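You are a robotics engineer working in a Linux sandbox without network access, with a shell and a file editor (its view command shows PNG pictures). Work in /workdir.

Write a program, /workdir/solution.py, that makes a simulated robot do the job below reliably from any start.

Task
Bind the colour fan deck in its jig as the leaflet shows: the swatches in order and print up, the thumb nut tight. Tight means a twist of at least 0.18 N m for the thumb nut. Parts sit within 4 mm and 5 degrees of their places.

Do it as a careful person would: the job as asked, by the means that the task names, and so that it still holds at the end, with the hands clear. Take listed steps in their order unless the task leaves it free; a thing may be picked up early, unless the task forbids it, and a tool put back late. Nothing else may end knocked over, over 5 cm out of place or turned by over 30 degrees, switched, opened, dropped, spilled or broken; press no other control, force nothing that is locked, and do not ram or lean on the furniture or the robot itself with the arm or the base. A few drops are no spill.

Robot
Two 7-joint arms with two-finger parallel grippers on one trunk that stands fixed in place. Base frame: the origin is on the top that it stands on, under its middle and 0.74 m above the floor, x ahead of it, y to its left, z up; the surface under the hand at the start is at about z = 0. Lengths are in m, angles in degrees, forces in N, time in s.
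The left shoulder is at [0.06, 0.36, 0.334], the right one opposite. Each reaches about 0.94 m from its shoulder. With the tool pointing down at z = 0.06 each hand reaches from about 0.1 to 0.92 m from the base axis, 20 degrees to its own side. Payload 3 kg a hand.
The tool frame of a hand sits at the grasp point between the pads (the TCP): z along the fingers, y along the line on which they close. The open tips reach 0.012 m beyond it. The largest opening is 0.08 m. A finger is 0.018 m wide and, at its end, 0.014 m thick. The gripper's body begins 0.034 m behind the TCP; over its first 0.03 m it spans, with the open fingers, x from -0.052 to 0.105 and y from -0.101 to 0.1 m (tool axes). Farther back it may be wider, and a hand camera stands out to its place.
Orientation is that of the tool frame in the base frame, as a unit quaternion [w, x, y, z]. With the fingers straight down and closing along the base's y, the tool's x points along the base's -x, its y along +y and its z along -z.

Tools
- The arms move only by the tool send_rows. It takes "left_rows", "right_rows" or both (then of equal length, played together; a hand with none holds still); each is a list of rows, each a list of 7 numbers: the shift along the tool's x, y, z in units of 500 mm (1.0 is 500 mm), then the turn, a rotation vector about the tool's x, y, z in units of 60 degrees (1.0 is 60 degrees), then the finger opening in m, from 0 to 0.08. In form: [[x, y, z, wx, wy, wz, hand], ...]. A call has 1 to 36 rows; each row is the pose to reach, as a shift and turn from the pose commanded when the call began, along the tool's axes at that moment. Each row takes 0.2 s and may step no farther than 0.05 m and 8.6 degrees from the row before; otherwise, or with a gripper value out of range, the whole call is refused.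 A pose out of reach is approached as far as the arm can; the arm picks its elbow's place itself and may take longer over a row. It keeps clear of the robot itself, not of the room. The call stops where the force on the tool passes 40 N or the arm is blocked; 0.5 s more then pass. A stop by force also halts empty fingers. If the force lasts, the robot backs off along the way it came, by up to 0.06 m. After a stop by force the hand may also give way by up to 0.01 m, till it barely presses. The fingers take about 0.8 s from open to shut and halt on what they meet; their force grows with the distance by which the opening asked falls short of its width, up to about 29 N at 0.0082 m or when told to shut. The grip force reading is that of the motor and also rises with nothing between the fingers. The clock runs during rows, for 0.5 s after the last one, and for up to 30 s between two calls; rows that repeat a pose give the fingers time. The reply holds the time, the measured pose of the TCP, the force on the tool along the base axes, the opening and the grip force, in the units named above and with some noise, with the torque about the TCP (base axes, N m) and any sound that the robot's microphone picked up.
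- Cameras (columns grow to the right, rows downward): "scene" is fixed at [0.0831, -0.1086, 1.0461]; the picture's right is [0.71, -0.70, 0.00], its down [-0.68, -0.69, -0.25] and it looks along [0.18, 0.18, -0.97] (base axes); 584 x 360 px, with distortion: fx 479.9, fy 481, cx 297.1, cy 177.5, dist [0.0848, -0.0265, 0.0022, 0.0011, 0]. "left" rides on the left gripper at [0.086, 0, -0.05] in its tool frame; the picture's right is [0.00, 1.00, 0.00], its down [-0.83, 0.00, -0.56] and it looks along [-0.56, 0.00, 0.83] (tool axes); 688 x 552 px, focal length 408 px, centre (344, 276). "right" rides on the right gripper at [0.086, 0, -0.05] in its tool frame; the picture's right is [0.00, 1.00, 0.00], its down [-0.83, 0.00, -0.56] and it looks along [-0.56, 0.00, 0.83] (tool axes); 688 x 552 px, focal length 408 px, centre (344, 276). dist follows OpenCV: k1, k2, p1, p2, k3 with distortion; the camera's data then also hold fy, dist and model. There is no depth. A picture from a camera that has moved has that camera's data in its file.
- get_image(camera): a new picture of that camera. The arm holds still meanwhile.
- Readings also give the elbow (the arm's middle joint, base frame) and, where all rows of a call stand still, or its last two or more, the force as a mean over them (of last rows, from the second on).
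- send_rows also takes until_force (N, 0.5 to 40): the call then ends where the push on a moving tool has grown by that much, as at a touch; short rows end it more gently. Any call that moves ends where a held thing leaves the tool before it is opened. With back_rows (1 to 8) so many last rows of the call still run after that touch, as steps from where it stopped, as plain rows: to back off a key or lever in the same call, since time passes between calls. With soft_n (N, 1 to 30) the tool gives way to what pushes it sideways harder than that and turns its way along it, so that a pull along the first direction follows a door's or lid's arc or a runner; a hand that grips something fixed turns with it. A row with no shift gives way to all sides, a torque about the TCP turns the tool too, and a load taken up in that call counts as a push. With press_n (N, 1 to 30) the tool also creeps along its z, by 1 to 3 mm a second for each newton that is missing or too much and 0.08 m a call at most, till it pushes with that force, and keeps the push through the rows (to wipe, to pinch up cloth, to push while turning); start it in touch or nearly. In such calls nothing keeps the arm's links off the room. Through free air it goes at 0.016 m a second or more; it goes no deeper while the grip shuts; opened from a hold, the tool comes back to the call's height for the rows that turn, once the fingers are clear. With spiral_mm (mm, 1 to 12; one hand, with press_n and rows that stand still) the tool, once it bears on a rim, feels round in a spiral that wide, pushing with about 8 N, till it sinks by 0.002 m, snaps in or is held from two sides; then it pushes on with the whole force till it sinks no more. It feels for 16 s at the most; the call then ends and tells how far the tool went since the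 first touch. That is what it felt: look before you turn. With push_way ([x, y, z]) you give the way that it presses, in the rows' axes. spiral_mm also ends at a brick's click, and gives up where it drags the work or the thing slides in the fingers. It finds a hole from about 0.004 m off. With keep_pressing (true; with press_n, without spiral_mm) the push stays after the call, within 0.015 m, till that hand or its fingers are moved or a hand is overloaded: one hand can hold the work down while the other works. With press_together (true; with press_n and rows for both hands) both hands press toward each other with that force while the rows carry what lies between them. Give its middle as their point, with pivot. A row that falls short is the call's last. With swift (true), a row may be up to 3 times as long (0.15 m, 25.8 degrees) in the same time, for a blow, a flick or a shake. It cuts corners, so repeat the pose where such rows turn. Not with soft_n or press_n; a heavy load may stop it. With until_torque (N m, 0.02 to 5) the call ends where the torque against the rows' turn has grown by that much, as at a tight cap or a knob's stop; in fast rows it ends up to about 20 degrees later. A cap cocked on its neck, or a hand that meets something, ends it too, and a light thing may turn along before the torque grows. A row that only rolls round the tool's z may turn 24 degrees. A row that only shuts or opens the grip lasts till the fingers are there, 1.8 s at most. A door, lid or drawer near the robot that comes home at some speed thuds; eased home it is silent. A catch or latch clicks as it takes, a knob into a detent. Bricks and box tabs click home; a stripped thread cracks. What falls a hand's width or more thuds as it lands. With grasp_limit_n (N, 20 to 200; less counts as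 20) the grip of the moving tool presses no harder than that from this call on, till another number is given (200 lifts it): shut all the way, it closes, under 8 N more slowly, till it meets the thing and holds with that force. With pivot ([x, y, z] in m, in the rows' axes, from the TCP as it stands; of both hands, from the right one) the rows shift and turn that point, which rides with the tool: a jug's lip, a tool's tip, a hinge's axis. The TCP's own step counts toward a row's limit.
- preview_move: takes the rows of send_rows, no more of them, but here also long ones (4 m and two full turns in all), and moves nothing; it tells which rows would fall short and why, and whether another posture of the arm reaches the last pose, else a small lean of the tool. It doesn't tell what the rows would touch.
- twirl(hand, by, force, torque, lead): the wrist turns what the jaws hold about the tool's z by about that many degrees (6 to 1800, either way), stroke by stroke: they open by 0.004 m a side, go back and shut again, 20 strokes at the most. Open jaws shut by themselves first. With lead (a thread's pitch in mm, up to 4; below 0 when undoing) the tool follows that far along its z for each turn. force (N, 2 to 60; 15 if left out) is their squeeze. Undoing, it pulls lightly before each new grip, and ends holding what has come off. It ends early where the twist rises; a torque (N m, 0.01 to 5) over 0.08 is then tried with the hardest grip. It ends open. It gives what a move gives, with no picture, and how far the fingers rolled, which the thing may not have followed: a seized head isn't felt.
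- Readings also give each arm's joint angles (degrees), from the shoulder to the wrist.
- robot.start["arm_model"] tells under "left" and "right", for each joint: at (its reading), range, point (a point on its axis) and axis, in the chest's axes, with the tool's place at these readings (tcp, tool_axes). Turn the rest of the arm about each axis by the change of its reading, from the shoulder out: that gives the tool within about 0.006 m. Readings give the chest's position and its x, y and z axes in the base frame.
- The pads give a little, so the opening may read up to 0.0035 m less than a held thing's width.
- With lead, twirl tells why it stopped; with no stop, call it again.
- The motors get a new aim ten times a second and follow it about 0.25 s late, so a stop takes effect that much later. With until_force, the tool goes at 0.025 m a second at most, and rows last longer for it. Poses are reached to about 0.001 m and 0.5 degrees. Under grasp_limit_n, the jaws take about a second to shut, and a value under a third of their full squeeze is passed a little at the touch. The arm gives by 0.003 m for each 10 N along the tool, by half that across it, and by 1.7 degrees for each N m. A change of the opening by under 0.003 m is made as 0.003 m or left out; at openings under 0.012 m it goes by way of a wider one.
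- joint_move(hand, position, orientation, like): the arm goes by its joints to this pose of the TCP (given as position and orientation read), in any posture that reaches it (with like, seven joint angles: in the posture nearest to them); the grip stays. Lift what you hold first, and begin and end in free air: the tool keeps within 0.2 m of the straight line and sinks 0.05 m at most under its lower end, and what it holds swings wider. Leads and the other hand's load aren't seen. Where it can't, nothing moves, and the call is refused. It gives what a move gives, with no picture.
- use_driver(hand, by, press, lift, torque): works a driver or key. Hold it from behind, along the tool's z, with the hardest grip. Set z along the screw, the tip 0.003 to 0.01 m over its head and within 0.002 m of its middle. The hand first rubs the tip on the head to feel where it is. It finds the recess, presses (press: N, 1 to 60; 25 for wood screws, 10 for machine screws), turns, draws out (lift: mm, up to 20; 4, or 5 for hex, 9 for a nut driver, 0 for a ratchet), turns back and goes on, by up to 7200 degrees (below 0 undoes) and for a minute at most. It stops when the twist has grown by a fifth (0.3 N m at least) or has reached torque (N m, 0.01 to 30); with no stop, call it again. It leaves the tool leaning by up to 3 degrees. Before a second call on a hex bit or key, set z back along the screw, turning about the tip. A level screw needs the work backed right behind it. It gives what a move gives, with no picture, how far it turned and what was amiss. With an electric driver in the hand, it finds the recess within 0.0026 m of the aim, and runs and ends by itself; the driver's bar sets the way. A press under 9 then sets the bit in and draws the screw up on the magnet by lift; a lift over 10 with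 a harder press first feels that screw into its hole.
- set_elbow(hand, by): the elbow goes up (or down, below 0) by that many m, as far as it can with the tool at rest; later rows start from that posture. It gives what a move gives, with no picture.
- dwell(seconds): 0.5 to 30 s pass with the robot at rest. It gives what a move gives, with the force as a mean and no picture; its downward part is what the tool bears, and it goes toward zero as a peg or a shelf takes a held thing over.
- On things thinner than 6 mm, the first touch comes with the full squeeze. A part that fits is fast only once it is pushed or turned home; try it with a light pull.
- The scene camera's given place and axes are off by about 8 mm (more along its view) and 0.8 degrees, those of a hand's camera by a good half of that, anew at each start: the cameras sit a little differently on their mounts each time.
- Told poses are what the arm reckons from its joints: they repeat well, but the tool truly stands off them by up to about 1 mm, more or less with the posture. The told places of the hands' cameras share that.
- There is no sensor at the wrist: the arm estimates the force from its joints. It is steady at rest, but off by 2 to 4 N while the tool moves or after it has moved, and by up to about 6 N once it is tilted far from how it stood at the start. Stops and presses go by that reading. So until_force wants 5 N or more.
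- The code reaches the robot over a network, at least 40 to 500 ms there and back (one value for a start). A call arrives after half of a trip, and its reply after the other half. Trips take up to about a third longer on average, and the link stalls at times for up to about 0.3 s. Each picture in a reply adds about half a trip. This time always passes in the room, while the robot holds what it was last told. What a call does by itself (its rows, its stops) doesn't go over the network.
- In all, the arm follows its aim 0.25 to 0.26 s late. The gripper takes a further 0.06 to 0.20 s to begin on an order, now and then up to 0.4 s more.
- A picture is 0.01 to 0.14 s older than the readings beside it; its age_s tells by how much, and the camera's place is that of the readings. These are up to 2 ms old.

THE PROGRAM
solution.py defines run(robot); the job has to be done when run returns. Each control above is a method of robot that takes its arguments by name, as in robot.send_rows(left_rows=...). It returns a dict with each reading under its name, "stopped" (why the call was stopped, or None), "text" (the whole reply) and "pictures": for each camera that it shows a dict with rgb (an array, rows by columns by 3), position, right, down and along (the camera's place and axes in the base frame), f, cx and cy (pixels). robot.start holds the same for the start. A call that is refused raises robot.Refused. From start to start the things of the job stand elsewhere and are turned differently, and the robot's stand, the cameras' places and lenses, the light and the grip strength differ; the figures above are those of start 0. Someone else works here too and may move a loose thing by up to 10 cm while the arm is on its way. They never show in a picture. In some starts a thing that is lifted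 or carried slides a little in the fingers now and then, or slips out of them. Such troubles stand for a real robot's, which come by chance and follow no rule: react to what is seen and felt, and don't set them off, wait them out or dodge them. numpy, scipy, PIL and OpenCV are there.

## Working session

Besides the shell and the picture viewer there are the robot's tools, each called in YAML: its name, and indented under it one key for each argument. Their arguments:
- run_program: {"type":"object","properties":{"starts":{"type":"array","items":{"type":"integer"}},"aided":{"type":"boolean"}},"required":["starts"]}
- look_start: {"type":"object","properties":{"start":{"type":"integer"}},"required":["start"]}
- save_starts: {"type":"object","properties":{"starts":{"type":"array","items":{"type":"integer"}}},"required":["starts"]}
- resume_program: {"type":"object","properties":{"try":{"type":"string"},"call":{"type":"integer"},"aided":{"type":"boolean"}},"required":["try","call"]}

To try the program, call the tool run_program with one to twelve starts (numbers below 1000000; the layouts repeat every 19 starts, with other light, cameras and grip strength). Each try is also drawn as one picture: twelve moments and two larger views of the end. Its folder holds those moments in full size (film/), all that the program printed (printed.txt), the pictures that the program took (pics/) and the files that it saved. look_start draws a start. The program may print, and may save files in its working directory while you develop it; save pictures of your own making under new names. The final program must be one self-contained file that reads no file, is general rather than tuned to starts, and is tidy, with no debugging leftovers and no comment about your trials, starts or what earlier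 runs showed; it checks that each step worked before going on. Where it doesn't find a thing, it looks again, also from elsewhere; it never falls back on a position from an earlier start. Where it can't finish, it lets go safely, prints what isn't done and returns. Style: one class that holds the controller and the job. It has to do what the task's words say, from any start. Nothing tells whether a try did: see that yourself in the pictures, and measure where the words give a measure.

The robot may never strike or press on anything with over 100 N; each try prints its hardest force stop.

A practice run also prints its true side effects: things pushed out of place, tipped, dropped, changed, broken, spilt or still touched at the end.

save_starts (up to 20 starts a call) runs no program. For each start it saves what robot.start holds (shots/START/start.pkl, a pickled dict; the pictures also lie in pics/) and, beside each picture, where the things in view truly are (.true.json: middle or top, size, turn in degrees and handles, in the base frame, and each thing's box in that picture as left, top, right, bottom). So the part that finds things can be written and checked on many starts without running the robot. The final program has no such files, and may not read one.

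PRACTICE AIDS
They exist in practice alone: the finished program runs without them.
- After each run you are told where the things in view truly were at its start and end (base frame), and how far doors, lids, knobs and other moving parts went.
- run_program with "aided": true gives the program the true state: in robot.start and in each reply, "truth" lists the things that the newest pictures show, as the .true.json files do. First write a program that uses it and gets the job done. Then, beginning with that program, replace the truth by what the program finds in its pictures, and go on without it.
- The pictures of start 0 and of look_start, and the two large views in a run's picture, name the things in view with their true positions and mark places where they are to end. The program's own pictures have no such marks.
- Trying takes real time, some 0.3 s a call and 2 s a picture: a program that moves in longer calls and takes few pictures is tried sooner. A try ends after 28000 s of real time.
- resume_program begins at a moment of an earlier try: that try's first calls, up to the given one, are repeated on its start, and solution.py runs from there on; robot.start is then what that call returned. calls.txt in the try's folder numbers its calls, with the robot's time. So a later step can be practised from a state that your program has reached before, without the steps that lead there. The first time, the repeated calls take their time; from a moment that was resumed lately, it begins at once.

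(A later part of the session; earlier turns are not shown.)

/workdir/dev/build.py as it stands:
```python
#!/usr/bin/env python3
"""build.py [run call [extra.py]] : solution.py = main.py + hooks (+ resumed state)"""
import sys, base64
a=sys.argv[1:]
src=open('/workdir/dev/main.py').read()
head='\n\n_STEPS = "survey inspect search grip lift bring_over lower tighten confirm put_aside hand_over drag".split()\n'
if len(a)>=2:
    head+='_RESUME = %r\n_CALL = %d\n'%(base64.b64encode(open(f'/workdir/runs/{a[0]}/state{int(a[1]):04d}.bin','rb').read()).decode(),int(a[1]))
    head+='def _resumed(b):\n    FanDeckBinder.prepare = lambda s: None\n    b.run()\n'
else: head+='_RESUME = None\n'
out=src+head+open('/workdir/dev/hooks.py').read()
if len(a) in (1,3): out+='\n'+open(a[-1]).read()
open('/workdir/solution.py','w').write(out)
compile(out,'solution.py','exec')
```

run_program:
  starts: [10,1,2,9]
  aided: true

```text
start 10: the program crashed; ended at 0 s after 0 calls; force stops 0; side effects: none; picture: runs/027_start10/film.png
truly, at the start (base frame, m): back cover middle [0.194, -0.242, 0.045], turned -58.0 degrees; purple swatch middle [0.362, 0.138, 0.016], turned -65.0 degrees; blue swatch middle [0.237, -0.319, 0.016], turned -92.0 degrees; teal swatch middle [0.185, 0.139, 0.016], turned 115.0 degrees; green swatch middle [0.397, -0.326, 0.016], turned -92.0 degrees; yellow swatch middle [0.248, 0.003, 0.016], turned -65.0 degrees; orange swatch middle [0.33, 0.206, 0.016], turned -65.0 degrees; red swatch middle [0.234, -0.394, 0.016], turned 88.0 degrees; pink swatch middle [0.216, 0.071, 0.016], turned -65.0 degrees; front cover middle [0.4, -0.251, 0.016], turned -92.0 degrees; spacer collar middle [0.453, -0.151, 0.005], turned -150.0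 degrees; thumb nut middle [0.556, -0.407, 0.007], turned 77.0 degrees; leaflet middle [0.59, -0.125, 0.133], turned -87.0 degrees; ribbed drying board middle [0.317, -0.323, 0.007], turned -92.0 degrees; orange tester pot middle [0.404, -0.491, 0.026], turned -120.0 degrees; sign arch middle [0.479, -0.57, 0.048], turned -90.0 degrees
truly, at the end (base frame, m): back cover middle [0.194, -0.242, 0.045], turned -58.0 degrees; purple swatch middle [0.362, 0.138, 0.016], turned -65.0 degrees; blue swatch middle [0.237, -0.319, 0.016], turned -92.0 degrees; teal swatch middle [0.185, 0.139, 0.016], turned 115.0 degrees; green swatch middle [0.397, -0.326, 0.016], turned -92.0 degrees; yellow swatch middle [0.248, 0.003, 0.016], turned -65.0 degrees; orange swatch middle [0.33, 0.206, 0.016], turned -65.0 degrees; red swatch middle [0.234, -0.394, 0.016], turned 88.0 degrees; pink swatch middle [0.216, 0.071, 0.016], turned -65.0 degrees; front cover middle [0.4, -0.251, 0.016], turned -92.0 degrees; spacer collar middle [0.453, -0.151, 0.005], turned -150.0 degrees; thumb nut middle [0.556, -0.407, 0.007], turned 77.0 degrees; leaflet middle [0.59, -0.125, 0.133], turned -87.0 degrees; ribbed drying board middle [0.317, -0.323, 0.007], turned -92.0 degrees; orange tester pot middle [0.404, -0.491, 0.026], turned -120.0 degrees; sign arch middle [0.479, -0.57, 0.048], turned -90.0 degrees
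Traceback (most recent call last):
  File "solution.py", line 1738, in run
    FanDeckBinder(proxy).run()
    ~~~~~~~~~~~~~~~~~~~~~~~~^^
  File "solution.py", line 1576, in run
    self.prepare()
    ~~~~~~~~~~~~^^
  File "solution.py", line 1477, in prepare
    views += self.survey(shift)
             ~~~~~~~~~~~^^^^^^^
  File "solution.py", line 1656, in new
    before(self, *a, **k)
    ~~~~~~^^^^^^^^^^^^^^^
  File "solution.py", line 1702, in before
    _log(" -", name, *[getattr(x, "name", x) for x in a if isinstance(x, (str, SimpleNamespace)) and not hasattr(x, "rgb")], "call", self.robot.n)
    ~~~~^^^^^^^^^^^^^^^^^^^^^^^^^^^^^^^^^^^^^^^^^^^^^^^^^^^^^^^^^^^^^^^^^^^^^^^^^^^^^^^^^^^^^^^^^^^^^^^^^^^^^^^^^^^^^^^^^^^^^^^^^^^^^^^^^^^^^^^^^^
  File "solution.py", line 1607, in _log
    print(*a, file=f)
    ~~~~~^^^^^^^^^^^^
TypeError: <lambda>() got an unexpected keyword argument 'file'

During handling of the above exception, another exception occurred:

Traceback (most recent call last):
  File "solution.py", line 1740, in run
    _log(_tb.format_exc())
    ~~~~^^^^^^^^^^^^^^^^^^
  File "solution.py", line 1607, in _log
    print(*a, file=f)
    ~~~~~^^^^^^^^^^^^
TypeError: <lambda>() got an unexpected keyword argument 'file'

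start 1: the program crashed; ended at 0 s after 0 calls; force stops 0; side effects: none; picture: runs/027_start1/film.png
truly, at the start (base frame, m): back cover middle [0.132, -0.098, 0.031], turned -120.0 degrees; purple swatch middle [0.373, 0.059, 0.016], turned -90.0 degrees; blue swatch middle [0.214, -0.32, 0.016], turned -91.0 degrees; teal swatch middle [0.212, 0.133, 0.016], turned 90.0 degrees; green swatch middle [0.374, -0.323, 0.016], turned -91.0 degrees; yellow swatch middle [0.214, -0.017, 0.016], turned -90.0 degrees; orange swatch middle [0.372, 0.134, 0.016], turned -90.0 degrees; red swatch middle [0.213, -0.395, 0.016], turned 89.0 degrees; pink swatch middle [0.213, 0.058, 0.016], turned -90.0 degrees; front cover middle [0.376, -0.248, 0.016], turned -91.0 degrees; thumb nut middle [0.483, -0.401, 0.007], turned 16.0 degrees; leaflet middle [0.566, -0.118, 0.133], turned -91.0 degrees; ribbed drying board middle [0.294, -0.321, 0.007], turned -91.0 degrees; ribbed drying board middle [0.293, 0.058, 0.007], turned -90.0 degrees; orange tester pot middle [0.354, -0.491, 0.026], turned -120.0 degrees; sign arch middle [0.429, -0.57, 0.048], turned -90.0 degrees
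truly, at the end (base frame, m): back cover middle [0.132, -0.098, 0.031], turned -120.0 degrees; purple swatch middle [0.373, 0.059, 0.016], turned -90.0 degrees; blue swatch middle [0.214, -0.32, 0.016], turned -91.0 degrees; teal swatch middle [0.212, 0.133, 0.016], turned 90.0 degrees; green swatch middle [0.374, -0.323, 0.016], turned -91.0 degrees; yellow swatch middle [0.214, -0.017, 0.016], turned -90.0 degrees; orange swatch middle [0.372, 0.134, 0.016], turned -90.0 degrees; red swatch middle [0.213, -0.395, 0.016], turned 89.0 degrees; pink swatch middle [0.213, 0.058, 0.016], turned -90.0 degrees; front cover middle [0.376, -0.248, 0.016], turned -91.0 degrees; thumb nut middle [0.483, -0.401, 0.007], turned 16.0 degrees; leaflet middle [0.566, -0.118, 0.133], turned -91.0 degrees; ribbed drying board middle [0.294, -0.321, 0.007], turned -91.0 degrees; ribbed drying board middle [0.293, 0.058, 0.007], turned -90.0 degrees; orange tester pot middle [0.354, -0.491, 0.026], turned -120.0 degrees; sign arch middle [0.429, -0.57, 0.048], turned -90.0 degrees
Traceback (most recent call last):
  File "solution.py", line 1738, in run
    FanDeckBinder(proxy).run()
    ~~~~~~~~~~~~~~~~~~~~~~~~^^
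  File "solution.py", line 1576, in run
    self.prepare()
    ~~~~~~~~~~~~^^
  File "solution.py", line 1477, in prepare
    views += self.survey(shift)
             ~~~~~~~~~~~^^^^^^^
  File "solution.py", line 1656, in new
    before(self, *a, **k)
    ~~~~~~^^^^^^^^^^^^^^^
  File "solution.py", line 1702, in before
    _log(" -", name, *[getattr(x, "name", x) for x in a if isinstance(x, (str, SimpleNamespace)) and not hasattr(x, "rgb")], "call", self.robot.n)
    ~~~~^^^^^^^^^^^^^^^^^^^^^^^^^^^^^^^^^^^^^^^^^^^^^^^^^^^^^^^^^^^^^^^^^^^^^^^^^^^^^^^^^^^^^^^^^^^^^^^^^^^^^^^^^^^^^^^^^^^^^^^^^^^^^^^^^^^^^^^^^^
  File "solution.py", line 1607, in _log
    print(*a, file=f)
    ~~~~~^^^^^^^^^^^^
TypeError: <lambda>() got an unexpected keyword argument 'file'

During handling of the above exception, another exception occurred:

Traceback (most recent call last):
  File "solution.py", line 1740, in run
    _log(_tb.format_exc())
    ~~~~^^^^^^^^^^^^^^^^^^
  File "solution.py", line 1607, in _log
    print(*a, file=f)
    ~~~~~^^^^^^^^^^^^
TypeError: <lambda>() got an unexpected keyword argument 'file'

start 2: the program crashed; ended at 0 s after 0 calls; force stops 0; side effects: none; picture: runs/027_start2/film.png
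truly, at the start (base frame, m): back cover middle [0.226, 0.343, 0.042], turned 24.0 degrees; purple swatch middle [0.385, 0.619, 0.016], turned -74.0 degrees; blue swatch middle [0.273, 0.18, 0.016], turned -90.0 degrees; teal swatch middle [0.21, 0.646, 0.016], turned 106.0 degrees; green swatch middle [0.433, 0.18, 0.016], turned -90.0 degrees; yellow swatch middle [0.252, 0.502, 0.016], turned -74.0 degrees; orange swatch middle [0.364, 0.691, 0.016], turned -74.0 degrees; red swatch middle [0.273, 0.105, 0.016], turned 90.0 degrees; pink swatch middle [0.231, 0.574, 0.016], turned -74.0 degrees; front cover middle [0.433, 0.255, 0.016], turned -90.0 degrees; spacer collar middle [0.216, 0.395, 0.005], turned -92.0 degrees; sign arch middle [0.479, -0.07, 0.048], turned -90.0 degrees; orange tester pot middle [0.404, 0.009, 0.026], turned -120.0 degrees; arch holder middle [0.495, -0.07, 0.011], turned -90.0 degrees; pink tester pot middle [0.404, -0.073, 0.026], turned -60.0 degrees; green tester pot middle [0.322, 0.009, 0.026], turned -105.0 degrees
truly, at the end (base frame, m): back cover middle [0.226, 0.343, 0.042], turned 24.0 degrees; purple swatch middle [0.385, 0.619, 0.016], turned -74.0 degrees; blue swatch middle [0.273, 0.18, 0.016], turned -90.0 degrees; teal swatch middle [0.21, 0.646, 0.016], turned 106.0 degrees; green swatch middle [0.433, 0.18, 0.016], turned -90.0 degrees; yellow swatch middle [0.252, 0.502, 0.016], turned -74.0 degrees; orange swatch middle [0.364, 0.691, 0.016], turned -74.0 degrees; red swatch middle [0.273, 0.105, 0.016], turned 90.0 degrees; pink swatch middle [0.231, 0.574, 0.016], turned -74.0 degrees; front cover middle [0.433, 0.255, 0.016], turned -90.0 degrees; spacer collar middle [0.216, 0.395, 0.005], turned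 -92.0 degrees; sign arch middle [0.479, -0.07, 0.048], turned -90.0 degrees; orange tester pot middle [0.404, 0.009, 0.026], turned -120.0 degrees; arch holder middle [0.495, -0.07, 0.011], turned -90.0 degrees; pink tester pot middle [0.404, -0.073, 0.026], turned -60.0 degrees; green tester pot middle [0.322, 0.009, 0.026], turned -105.0 degrees
Traceback (most recent call last):
  File "solution.py", line 1738, in run
    FanDeckBinder(proxy).run()
    ~~~~~~~~~~~~~~~~~~~~~~~~^^
  File "solution.py", line 1576, in run
    self.prepare()
    ~~~~~~~~~~~~^^
  File "solution.py", line 1477, in prepare
    views += self.survey(shift)
             ~~~~~~~~~~~^^^^^^^
  File "solution.py", line 1656, in new
    before(self, *a, **k)
    ~~~~~~^^^^^^^^^^^^^^^
  File "solution.py", line 1702, in before
    _log(" -", name, *[getattr(x, "name", x) for x in a if isinstance(x, (str, SimpleNamespace)) and not hasattr(x, "rgb")], "call", self.robot.n)
    ~~~~^^^^^^^^^^^^^^^^^^^^^^^^^^^^^^^^^^^^^^^^^^^^^^^^^^^^^^^^^^^^^^^^^^^^^^^^^^^^^^^^^^^^^^^^^^^^^^^^^^^^^^^^^^^^^^^^^^^^^^^^^^^^^^^^^^^^^^^^^^
  File "solution.py", line 1607, in _log
    print(*a, file=f)
    ~~~~~^^^^^^^^^^^^
TypeError: <lambda>() got an unexpected keyword argument 'file'

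During handling of the above exception, another exception occurred:

Traceback (most recent call last):
  File "solution.py", line 1740, in run
    _log(_tb.format_exc())
    ~~~~^^^^^^^^^^^^^^^^^^
  File "solution.py", line 1607, in _log
    print(*a, file=f)
    ~~~~~^^^^^^^^^^^^
TypeError: <lambda>() got an unexpected keyword argument 'file'

start 9: the program crashed; ended at 0 s after 0 calls; force stops 0; side effects: none; picture: runs/027_start9/film.png
truly, at the start (base frame, m): back cover middle [0.178, -0.243, 0.039], turned -47.0 degrees; purple swatch middle [0.459, 0.082, 0.016], turned -96.0 degrees; blue swatch middle [0.254, -0.322, 0.016], turned -90.0 degrees; teal swatch middle [0.307, 0.173, 0.016], turned 84.0 degrees; green swatch middle [0.414, -0.323, 0.016], turned -90.0 degrees; yellow swatch middle [0.292, 0.024, 0.016], turned -96.0 degrees; orange swatch middle [0.466, 0.157, 0.016], turned -96.0 degrees; red swatch middle [0.254, -0.397, 0.016], turned 90.0 degrees; pink swatch middle [0.3, 0.098, 0.016], turned -96.0 degrees; front cover middle [0.415, -0.248, 0.016], turned -90.0 degrees; spacer collar middle [0.196, 0.109, 0.005], turned -31.0 degrees; thumb nut middle [0.346, -0.192, 0.007], turned -120.0 degrees; leaflet middle [0.639, -0.13, 0.133], turned -90.0 degrees; ribbed drying board middle [0.334, -0.322, 0.007], turned -90.0 degrees; orange tester pot middle [0.404, -0.491, 0.026], turned -120.0 degrees; sign arch middle [0.479, -0.57, 0.048], turned -90.0 degrees
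truly, at the end (base frame, m): back cover middle [0.178, -0.243, 0.039], turned -47.0 degrees; purple swatch middle [0.459, 0.082, 0.016], turned -96.0 degrees; blue swatch middle [0.254, -0.322, 0.016], turned -90.0 degrees; teal swatch middle [0.307, 0.173, 0.016], turned 84.0 degrees; green swatch middle [0.414, -0.323, 0.016], turned -90.0 degrees; yellow swatch middle [0.292, 0.024, 0.016], turned -96.0 degrees; orange swatch middle [0.466, 0.157, 0.016], turned -96.0 degrees; red swatch middle [0.254, -0.397, 0.016], turned 90.0 degrees; pink swatch middle [0.3, 0.098, 0.016], turned -96.0 degrees; front cover middle [0.415, -0.248, 0.016], turned -90.0 degrees; spacer collar middle [0.196, 0.109, 0.005], turned -31.0 degrees; thumb nut middle [0.346, -0.192, 0.007], turned -120.0 degrees; leaflet middle [0.639, -0.13, 0.133], turned -90.0 degrees; ribbed drying board middle [0.334, -0.322, 0.007], turned -90.0 degrees; orange tester pot middle [0.404, -0.491, 0.026], turned -120.0 degrees; sign arch middle [0.479, -0.57, 0.048], turned -90.0 degrees
Traceback (most recent call last):
  File "solution.py", line 1738, in run
    FanDeckBinder(proxy).run()
    ~~~~~~~~~~~~~~~~~~~~~~~~^^
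  File "solution.py", line 1576, in run
    self.prepare()
    ~~~~~~~~~~~~^^
  File "solution.py", line 1477, in prepare
    views += self.survey(shift)
             ~~~~~~~~~~~^^^^^^^
  File "solution.py", line 1656, in new
    before(self, *a, **k)
    ~~~~~~^^^^^^^^^^^^^^^
  File "solution.py", line 1702, in before
    _log(" -", name, *[getattr(x, "name", x) for x in a if isinstance(x, (str, SimpleNamespace)) and not hasattr(x, "rgb")], "call", self.robot.n)
    ~~~~^^^^^^^^^^^^^^^^^^^^^^^^^^^^^^^^^^^^^^^^^^^^^^^^^^^^^^^^^^^^^^^^^^^^^^^^^^^^^^^^^^^^^^^^^^^^^^^^^^^^^^^^^^^^^^^^^^^^^^^^^^^^^^^^^^^^^^^^^^
  File "solution.py", line 1607, in _log
    print(*a, file=f)
    ~~~~~^^^^^^^^^^^^
TypeError: <lambda>() got an unexpected keyword argument 'file'

During handling of the above exception, another exception occurred:

Traceback (most recent call last):
  File "solution.py", line 1740, in run
    _log(_tb.format_exc())
    ~~~~^^^^^^^^^^^^^^^^^^
  File "solution.py", line 1607, in _log
    print(*a, file=f)
    ~~~~~^^^^^^^^^^^^
TypeError: <lambda>() got an unexpected keyword argument 'file'
```

```bash
cd /workdir/dev; sed -i 's/        print(\*a, file=f)/        f.write(" ".join(map(str, a)) + "\\n")/' hooks.py; grep -n "f.write" hooks.py; ./build.py x_fault.py; cd /tmp && python3 -c "
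import runpy; g=runpy.run_path('/workdir/solution.py'); g['print']('ok')"; cat /tmp/log.txt
```

```text
11:        f.write(" ".join(map(str, a)) + "\n")
ok
```

run_program:
  starts: [10,1,2,9]
  aided: true

```text
start 10: the program ran to its end; ended at 2706 s after 1803 calls; force stops 1, the hardest at 55 N; side effects: none; picture: runs/028_start10/film.png
truly, at the start (base frame, m): back cover middle [0.194, -0.242, 0.045], turned -58.0 degrees; purple swatch middle [0.362, 0.138, 0.016], turned -65.0 degrees; blue swatch middle [0.237, -0.319, 0.016], turned -92.0 degrees; teal swatch middle [0.185, 0.139, 0.016], turned 115.0 degrees; green swatch middle [0.397, -0.326, 0.016], turned -92.0 degrees; yellow swatch middle [0.248, 0.003, 0.016], turned -65.0 degrees; orange swatch middle [0.33, 0.206, 0.016], turned -65.0 degrees; red swatch middle [0.234, -0.394, 0.016], turned 88.0 degrees; pink swatch middle [0.216, 0.071, 0.016], turned -65.0 degrees; front cover middle [0.4, -0.251, 0.016], turned -92.0 degrees; spacer collar middle [0.453, -0.151, 0.005], turned -150.0 degrees; thumb nut middle [0.556, -0.407, 0.007], turned 77.0 degrees; leaflet middle [0.59, -0.125, 0.133], turned -87.0 degrees; ribbed drying board middle [0.317, -0.323, 0.007], turned -92.0 degrees; orange tester pot middle [0.404, -0.491, 0.026], turned -120.0 degrees; sign arch middle [0.479, -0.57, 0.048], turned -90.0 degrees
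truly, at the end (base frame, m): back cover middle [0.335, -0.13, 0.049], turned -90.0 degrees; purple swatch middle [0.335, -0.13, 0.024], turned -90.0 degrees; blue swatch middle [0.335, -0.129, 0.028], turned -90.0 degrees; teal swatch middle [0.335, -0.13, 0.032], turned -90.0 degrees; green swatch middle [0.335, -0.13, 0.036], turned -90.0 degrees; yellow swatch middle [0.335, -0.13, 0.04], turned -90.0 degrees; orange swatch middle [0.335, -0.13, 0.044], turned -90.0 degrees; red swatch middle [0.335, -0.129, 0.048], turned -91.0 degrees; pink swatch middle [0.335, -0.129, 0.052], turned -90.0 degrees; front cover middle [0.327, -0.186, 0.036], turned 180.0 degrees; spacer collar middle [0.288, -0.13, 0.058], turned 166.0 degrees; thumb nut middle [0.392, -0.188, 0.007], turned -56.0 degrees; ribbed drying board middle [0.317, -0.323, 0.007], turned -92.0 degrees; leaflet middle [0.612, -0.138, 0.133], turned -86.0 degrees; orange tester pot middle [0.404, -0.491, 0.026], turned -120.0 degrees; green tester pot middle [0.322, -0.491, 0.026], turned -105.0 degrees

start 1: the program ran to its end; ended at 634 s after 331 calls; force stops 1, the hardest at 40 N; side effects: none; picture: runs/028_start1/film.png
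truly, at the start (base frame, m): back cover middle [0.132, -0.098, 0.031], turned -120.0 degrees; purple swatch middle [0.373, 0.059, 0.016], turned -90.0 degrees; blue swatch middle [0.214, -0.32, 0.016], turned -91.0 degrees; teal swatch middle [0.212, 0.133, 0.016], turned 90.0 degrees; green swatch middle [0.374, -0.323, 0.016], turned -91.0 degrees; yellow swatch middle [0.214, -0.017, 0.016], turned -90.0 degrees; orange swatch middle [0.372, 0.134, 0.016], turned -90.0 degrees; red swatch middle [0.213, -0.395, 0.016], turned 89.0 degrees; pink swatch middle [0.213, 0.058, 0.016], turned -90.0 degrees; front cover middle [0.376, -0.248, 0.016], turned -91.0 degrees; thumb nut middle [0.483, -0.401, 0.007], turned 16.0 degrees; leaflet middle [0.566, -0.118, 0.133], turned -91.0 degrees; ribbed drying board middle [0.294, -0.321, 0.007], turned -91.0 degrees; ribbed drying board middle [0.293, 0.058, 0.007], turned -90.0 degrees; orange tester pot middle [0.354, -0.491, 0.026], turned -120.0 degrees; sign arch middle [0.429, -0.57, 0.048], turned -90.0 degrees
truly, at the end (base frame, m): back cover middle [0.258, -0.176, 0.02], turned 101.0 degrees; purple swatch middle [0.373, 0.059, 0.016], turned -90.0 degrees; blue swatch middle [0.214, -0.324, 0.016], turned -90.0 degrees; teal swatch middle [0.212, 0.133, 0.016], turned 90.0 degrees; green swatch middle [0.374, -0.325, 0.016], turned -90.0 degrees; yellow swatch middle [0.214, -0.017, 0.016], turned -90.0 degrees; orange swatch middle [0.372, 0.134, 0.016], turned -90.0 degrees; red swatch middle [0.214, -0.399, 0.016], turned 90.0 degrees; pink swatch middle [0.213, 0.058, 0.016], turned -90.0 degrees; front cover middle [0.374, -0.25, 0.016], turned -90.0 degrees; spacer collar middle [0.113, -0.024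, 0.005], turned -31.0 degrees; thumb nut middle [0.483, -0.401, 0.007], turned 16.0 degrees

start 2: the program ran to its end; ended at 674 s after 362 calls; force stops 0; side effects: none; picture: runs/028_start2/film.png
truly, at the start (base frame, m): back cover middle [0.226, 0.343, 0.042], turned 24.0 degrees; purple swatch middle [0.385, 0.619, 0.016], turned -74.0 degrees; blue swatch middle [0.273, 0.18, 0.016], turned -90.0 degrees; teal swatch middle [0.21, 0.646, 0.016], turned 106.0 degrees; green swatch middle [0.433, 0.18, 0.016], turned -90.0 degrees; yellow swatch middle [0.252, 0.502, 0.016], turned -74.0 degrees; orange swatch middle [0.364, 0.691, 0.016], turned -74.0 degrees; red swatch middle [0.273, 0.105, 0.016], turned 90.0 degrees; pink swatch middle [0.231, 0.574, 0.016], turned -74.0 degrees; front cover middle [0.433, 0.255, 0.016], turned -90.0 degrees; spacer collar middle [0.216, 0.395, 0.005], turned -92.0 degrees; sign arch middle [0.479, -0.07, 0.048], turned -90.0 degrees; orange tester pot middle [0.404, 0.009, 0.026], turned -120.0 degrees; arch holder middle [0.495, -0.07, 0.011], turned -90.0 degrees; pink tester pot middle [0.404, -0.073, 0.026], turned -60.0 degrees; green tester pot middle [0.322, 0.009, 0.026], turned -105.0 degrees
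truly, at the end (base frame, m): back cover middle [0.356, 0.366, 0.016], turned 47.0 degrees; purple swatch middle [0.385, 0.619, 0.016], turned -74.0 degrees; blue swatch middle [0.273, 0.18, 0.016], turned -90.0 degrees; teal swatch middle [0.21, 0.646, 0.016], turned 106.0 degrees; green swatch middle [0.433, 0.18, 0.016], turned -90.0 degrees; yellow swatch middle [0.252, 0.502, 0.016], turned -74.0 degrees; orange swatch middle [0.364, 0.691, 0.016], turned -74.0 degrees; red swatch middle [0.273, 0.105, 0.016], turned 90.0 degrees; pink swatch middle [0.231, 0.574, 0.016], turned -74.0 degrees; front cover middle [0.433, 0.255, 0.016], turned -90.0 degrees; spacer collar middle [0.216, 0.395, 0.005], turned -92.0 degrees

start 9: the program ran to its end; ended at 2117 s after 1071 calls; force stops 0; side effects: none; picture: runs/028_start9/film.png
truly, at the start (base frame, m): back cover middle [0.178, -0.243, 0.039], turned -47.0 degrees; purple swatch middle [0.459, 0.082, 0.016], turned -96.0 degrees; blue swatch middle [0.254, -0.322, 0.016], turned -90.0 degrees; teal swatch middle [0.307, 0.173, 0.016], turned 84.0 degrees; green swatch middle [0.414, -0.323, 0.016], turned -90.0 degrees; yellow swatch middle [0.292, 0.024, 0.016], turned -96.0 degrees; orange swatch middle [0.466, 0.157, 0.016], turned -96.0 degrees; red swatch middle [0.254, -0.397, 0.016], turned 90.0 degrees; pink swatch middle [0.3, 0.098, 0.016], turned -96.0 degrees; front cover middle [0.415, -0.248, 0.016], turned -90.0 degrees; spacer collar middle [0.196, 0.109, 0.005], turned -31.0 degrees; thumb nut middle [0.346, -0.192, 0.007], turned -120.0 degrees; leaflet middle [0.639, -0.13, 0.133], turned -90.0 degrees; ribbed drying board middle [0.334, -0.322, 0.007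], turned -90.0 degrees; orange tester pot middle [0.404, -0.491, 0.026], turned -120.0 degrees; sign arch middle [0.479, -0.57, 0.048], turned -90.0 degrees
truly, at the end (base frame, m): back cover middle [0.335, -0.13, 0.048], turned -91.0 degrees; purple swatch middle [0.335, -0.13, 0.024], turned -91.0 degrees; teal swatch middle [0.334, -0.129, 0.032], turned -91.0 degrees; yellow swatch middle [0.334, -0.129, 0.04], turned -91.0 degrees; orange swatch middle [0.335, -0.129, 0.044], turned -91.0 degrees; red swatch middle [0.334, -0.129, 0.048], turned -91.0 degrees; pink swatch middle [0.334, -0.129, 0.052], turned -90.0 degrees; front cover middle [0.334, -0.129, 0.056], turned -91.0 degrees; spacer collar middle [0.288, -0.129, 0.062], turned -121.0 degrees; thumb nut middle [0.287, -0.129, 0.073], turned -96.0 degrees
```

```bash
cd /workdir/dev; wc -l main.py; cat s.sh l.sh v.sh; cat x_fault.py; cat hooks.py; cat build.py
```

```text
1592 main.py
#!/bin/bash
# s.sh run [from to width] : the events of a run
/workdir/dev/l.sh $1 ${2:-0} ${3:-99999} ${4:-170} | grep -E "STOP|REFUSED|SETBACK|== |preview|grasp|shift|INSPECTED|INJECT|hand_over|put_aside|Error|line [0-9]+|END|SKIP" | sed -E 's/ clock.*//; s/\(left hand\)|\(right hand\)//; s/; the commanded.*//; s/ op 0.* STOP/ STOP/'
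#!/bin/bash
# l.sh run from to : log between call numbers, shortened
awk -v a=$2 -v b=$3 '/^   #/{n=substr($1,2)+0} n>=a && n<=b' /workdir/runs/$1/log.txt | grep -v -E "^ - park|look (left|right)$" | sed -E "s/'until_force': /uf/; s/send_ //; s/ +/ /g; s/STOP stopped in row/STOP/; s/the force on the tool changed.*/FORCE/; s/ swatch//; s/vs truth/T/" | cut -c1-${4:-170}
#!/bin/bash
# v.sh run cols scale n1 n2 ... : montage of logged views
d=/workdir/runs/$1; c=$2; s=$3; shift 3; f=""
for n in "$@"; do f="$f $d/v$(printf %04d $n).png"; done
python3 /workdir/dev/mont.py /tmp/a.png $c $s $f
_bring, _install, _hit = FanDeckBinder.bring_to_jig, FanDeckBinder.install, set()
_KINDS = {"cover": 1.0, "strip": 0.6, "collar": 1.0, "nut": 1.0}
_rng = []
def _b(self, hand):
    part = self.held[hand]
    if not _rng:
        _rng.append(np.random.default_rng(int(self.robot.start["pictures"]["scene"]["rgb"].sum())))
    r = _rng[0]
    if part.name in _hit or r.random() > _KINDS[part.shape]:
        _hit.add(part.name)
        return _bring(self, hand)
    _hit.add(part.name)
    if part.shape == "strip" and "flip" not in _hit:
        _hit.add("flip")
        part.in_hand = overturned(part.in_hand); self.check_hold(hand)
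        _log("INJECT flip")
        self.put_aside(self.hand_over(hand))
        raise Setback("flipped")
    first = self.tool(hand)
    _bring(self, hand)
    back = r.choice([r.uniform(0, 1), r.uniform(0, 0.4)])
    pose = frame((first - self.aim[hand])[:3, 3] * back * (1, 1, 0)) @ self.aim[hand]
    tilt = r.choice([0, 1]) * r.uniform(-1, 1, 2) * (15, 25)
    pose = raised(pose, abs(tilt[1]) * 0.001) @ frame((0, 0, 0), r.normal(0, 25), tilt[1], tilt[0])
    self.move(hand, pose, 0.02)
    _log("INJECT drop", part.name, _p(part.pose))
    open("state%04d.bin" % (self.robot.n + 1), "wb").write(b"")
    self.let_go(hand)
    open("state%04d.bin" % self.robot.n, "wb").write(_state(self))
    raise Setback("dropped")
def _i(self, part):
    global PARTS
    try:
        _install(self, part)
    except Setback:
        if part.shape != "strip" or (part.pose is not None and self.on_post(part)):
            raise
        _log("SKIP", part.name)
        PARTS = tuple(p for p in PARTS if p[0] != part.name)
FanDeckBinder.bring_to_jig, FanDeckBinder.install = _b, _i
print = lambda *a: _log(*a)


# ======================= development hooks (never in the final file) =======================
import pickle as _pk, time as _time, traceback as _tb, base64 as _b64, zlib as _zl
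np.set_printoptions(suppress=True, linewidth=200)
_T = {}


def _log(*a):
    with open("log.txt", "a") as f:
        f.write(" ".join(map(str, a)) + "\n")


def _p(pose):
    e = Rotation.from_matrix(pose[:3, :3]).as_euler("ZYX", degrees=True)
    return "[%.1f %.1f %.1f | %.1f %.1f %.1f]" % (*(pose[:3, 3] * 1000), *e)


class _Proxy:
    def __init__(s, robot):
        s.r, s.n, s.start, s.Refused, s.clock = robot, 0, robot.start, robot.Refused, 0

    def __getattr__(s, name):
        def call(**kw):
            s.n += 1
            try:
                out = getattr(s.r, name)(**kw)
            except s.Refused as e:
                s.n -= 1
                _log("   #%d %s REFUSED %s %s" % (s.n, name, e, {k: np.round(v, 3).tolist() for k, v in kw.items() if k in ("position", "like")}))
                raise
            for t in out.get("truth") or []:
                _T[t["name"]] = t
            s.clock = out.get("clock", s.clock)
            hand = kw.get("hand") or ("left" if "left_rows" in kw else "right")
            if name == "preview_move":
                if "fall short" in out["text"]:
                    _log("   #%d preview %s" % (s.n, out["text"][:300]))
            elif name != "get_image":
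                extra = {k: v for k, v in kw.items() if not k.endswith("rows") and k not in ("hand", "position", "orientation", "like")}
                _log("   #%d %.0fs %s %s %s at %s F %s op %.4f g %.0f %s %s" % (
                    s.n, s.clock, name[:5], hand[0], extra or "", (np.array(out[hand + "_position"]) * 1000).round(1), out[hand + "_force"],
                    out[hand + "_opening"], out[hand + "_grip_force"], ("STOP " + out["stopped"][:110]) if out["stopped"] else "",
                    [l for l in out["text"].split("\n") if "sound" in l or "heard" in l] or ""))
                if name == "joint_move":
                    d = np.array(out[hand + "_joint angles"]) - kw["like"]
                    if abs(d).max() > 6:
                        _log("      POSTURE differs", d.round(), np.round(kw["like"]))
                if name == "twirl" or "spiral_mm" in kw or "press_n" in kw or "until_torque" in kw:
                    _log("      TEXT", " / ".join(l for l in out["text"].split("\n") if not l.startswith(("left_", "right_", "chest", "clock")))[:700], out[hand + "_wrist_torque"])
            return out
        return call


def _wrap(name, after=None, before=None):
    old = getattr(FanDeckBinder, name)

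    def new(self, *a, **k):
        if before:
            before(self, *a, **k)
        try:
            out = old(self, *a, **k)
        except Setback as e:
            if not getattr(e, "logged", 0):
                e.logged = 1
                _log("SETBACK in", name, e)
            raise
        if after:
            after(self, out, *a, **k)
        return out
    setattr(FanDeckBinder, name, new)


def _state(self):
    st = {k: v for k, v in self.__dict__.items() if k != "robot"}
    return _zl.compress(_pk.dumps(st), 1)


_light = _state


def _looked(self, view, hand):
    view.n = self.robot.n
    cv2.imwrite("v%04d.png" % view.n, np.uint8(np.clip(view.rgb / self.gain[hand], 0, 255).round())[..., ::-1])
    _pk.dump(({k: (np.packbits(v > 0) if k == "clear" else v) for k, v in view.__dict__.items() if k != "rgb"}, _light(self), dict(_T)), open("v%04d.pkl" % view.n, "wb"))
    _log("   #%d look %s" % (view.n, hand))


def _fitted(self, out, thing, guess, views, spread, *a):
    pose, share = out
    true = ""
    if thing.name in _T:
        t = _T[thing.name]
        mid = carry(pose, (MIDDLE if thing.shape in ("strip", "cover") else 0, 0, -THICKNESS[thing.shape] / 2))
        true = "vs truth %s" % ((mid - t["centre"]) * 1000).round(1)
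    _log("  fit %s v%s %s share %.2f moved %.1f mm %.1f deg %s" % (thing.name, [v.n for v in views], _p(pose), share, gap(pose, guess)[0] * 1000, gap(pose, guess)[1], true))


def _mark(self, part):
    _log("== install", part.name, "call", self.robot.n, "clock", self.robot.clock, "real %.0f cpu %.0f" % (_time.time() - _T0, _time.process_time()))
    open("state%04d.bin" % self.robot.n, "wb").write(_state(self))


def _step(name):
    def before(self, *a, **k):
        _log(" -", name, *[getattr(x, "name", x) for x in a if isinstance(x, (str, SimpleNamespace)) and not hasattr(x, "rgb")], "call", self.robot.n)
        if name in ("screw_on",):
            open("state%04d.bin" % self.robot.n, "wb").write(_state(self))
    return before


_wrap("look", _looked)
_wrap("fit", _fitted)
_wrap("install", None, _mark)
_wrap("choose_grasp", lambda s, o, *a: _log("  grasp", o and (o[0], _p(o[1].pose), "crowd %.1f" % o[1].crowding, "direct" if o[2] else "REGRASP")))
_wrap("choose_shift", lambda s, o, p: _log("  shift", (o * 1000).round(), "of", _p(p.pose)))
_wrap("inspect", lambda s, o, p, g: _log("  INSPECTED", p.name, o and _p(p.pose), "view", s.robot.n))
_wrap("calibrate", lambda s, o, h: _log("  calibrated", h, _p(s.mount_error[h])))
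_wrap("remeasure_in_hand", lambda s, o, h, *a: _log("  in hand", _p(s.held[h].in_hand)))
for _n in _STEPS:
    if hasattr(FanDeckBinder, _n):
        _wrap(_n, None, _step(_n))


def run(robot):
    global _T0
    _T0 = _time.time()
    proxy = _Proxy(robot)
    try:
        if _RESUME:
            b = FanDeckBinder.__new__(FanDeckBinder)
            b.__dict__.update(_pk.loads(_zl.decompress(_b64.b64decode(_RESUME))))
            b.robot = proxy
            if not hasattr(b, "boards"):
                b.boards = []
                b.find_boards()
                for p in b.parts:
                    p.lettering = 0.06
            proxy.n = _CALL
            _resumed(b)
        else:
            FanDeckBinder(proxy).run()
    except BaseException:
        _log(_tb.format_exc())
        print("CRASH", _tb.format_exc()[-300:])
    _log("END calls", proxy.n, "clock", proxy.clock, "real %.0f cpu %.0f" % (_time.time() - _T0, _time.process_time()))
#!/usr/bin/env python3
"""build.py [run call [extra.py]] : solution.py = main.py + hooks (+ resumed state)"""
import sys, base64
a=sys.argv[1:]
src=open('/workdir/dev/main.py').read()
head='\n\n_STEPS = "survey inspect search grip lift bring_over lower tighten confirm put_aside hand_over drag".split()\n'
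if len(a)>=2:
    head+='_RESUME = %r\n_CALL = %d\n'%(base64.b64encode(open(f'/workdir/runs/{a[0]}/state{int(a[1]):04d}.bin','rb').read()).decode(),int(a[1]))
    head+='def _resumed(b):\n    FanDeckBinder.prepare = lambda s: None\n    b.run()\n'
else: head+='_RESUME = None\n'
out=src+head+open('/workdir/dev/hooks.py').read()
if len(a) in (1,3): out+='\n'+open(a[-1]).read()
open('/workdir/solution.py','w').write(out)
compile(out,'solution.py','exec')
```

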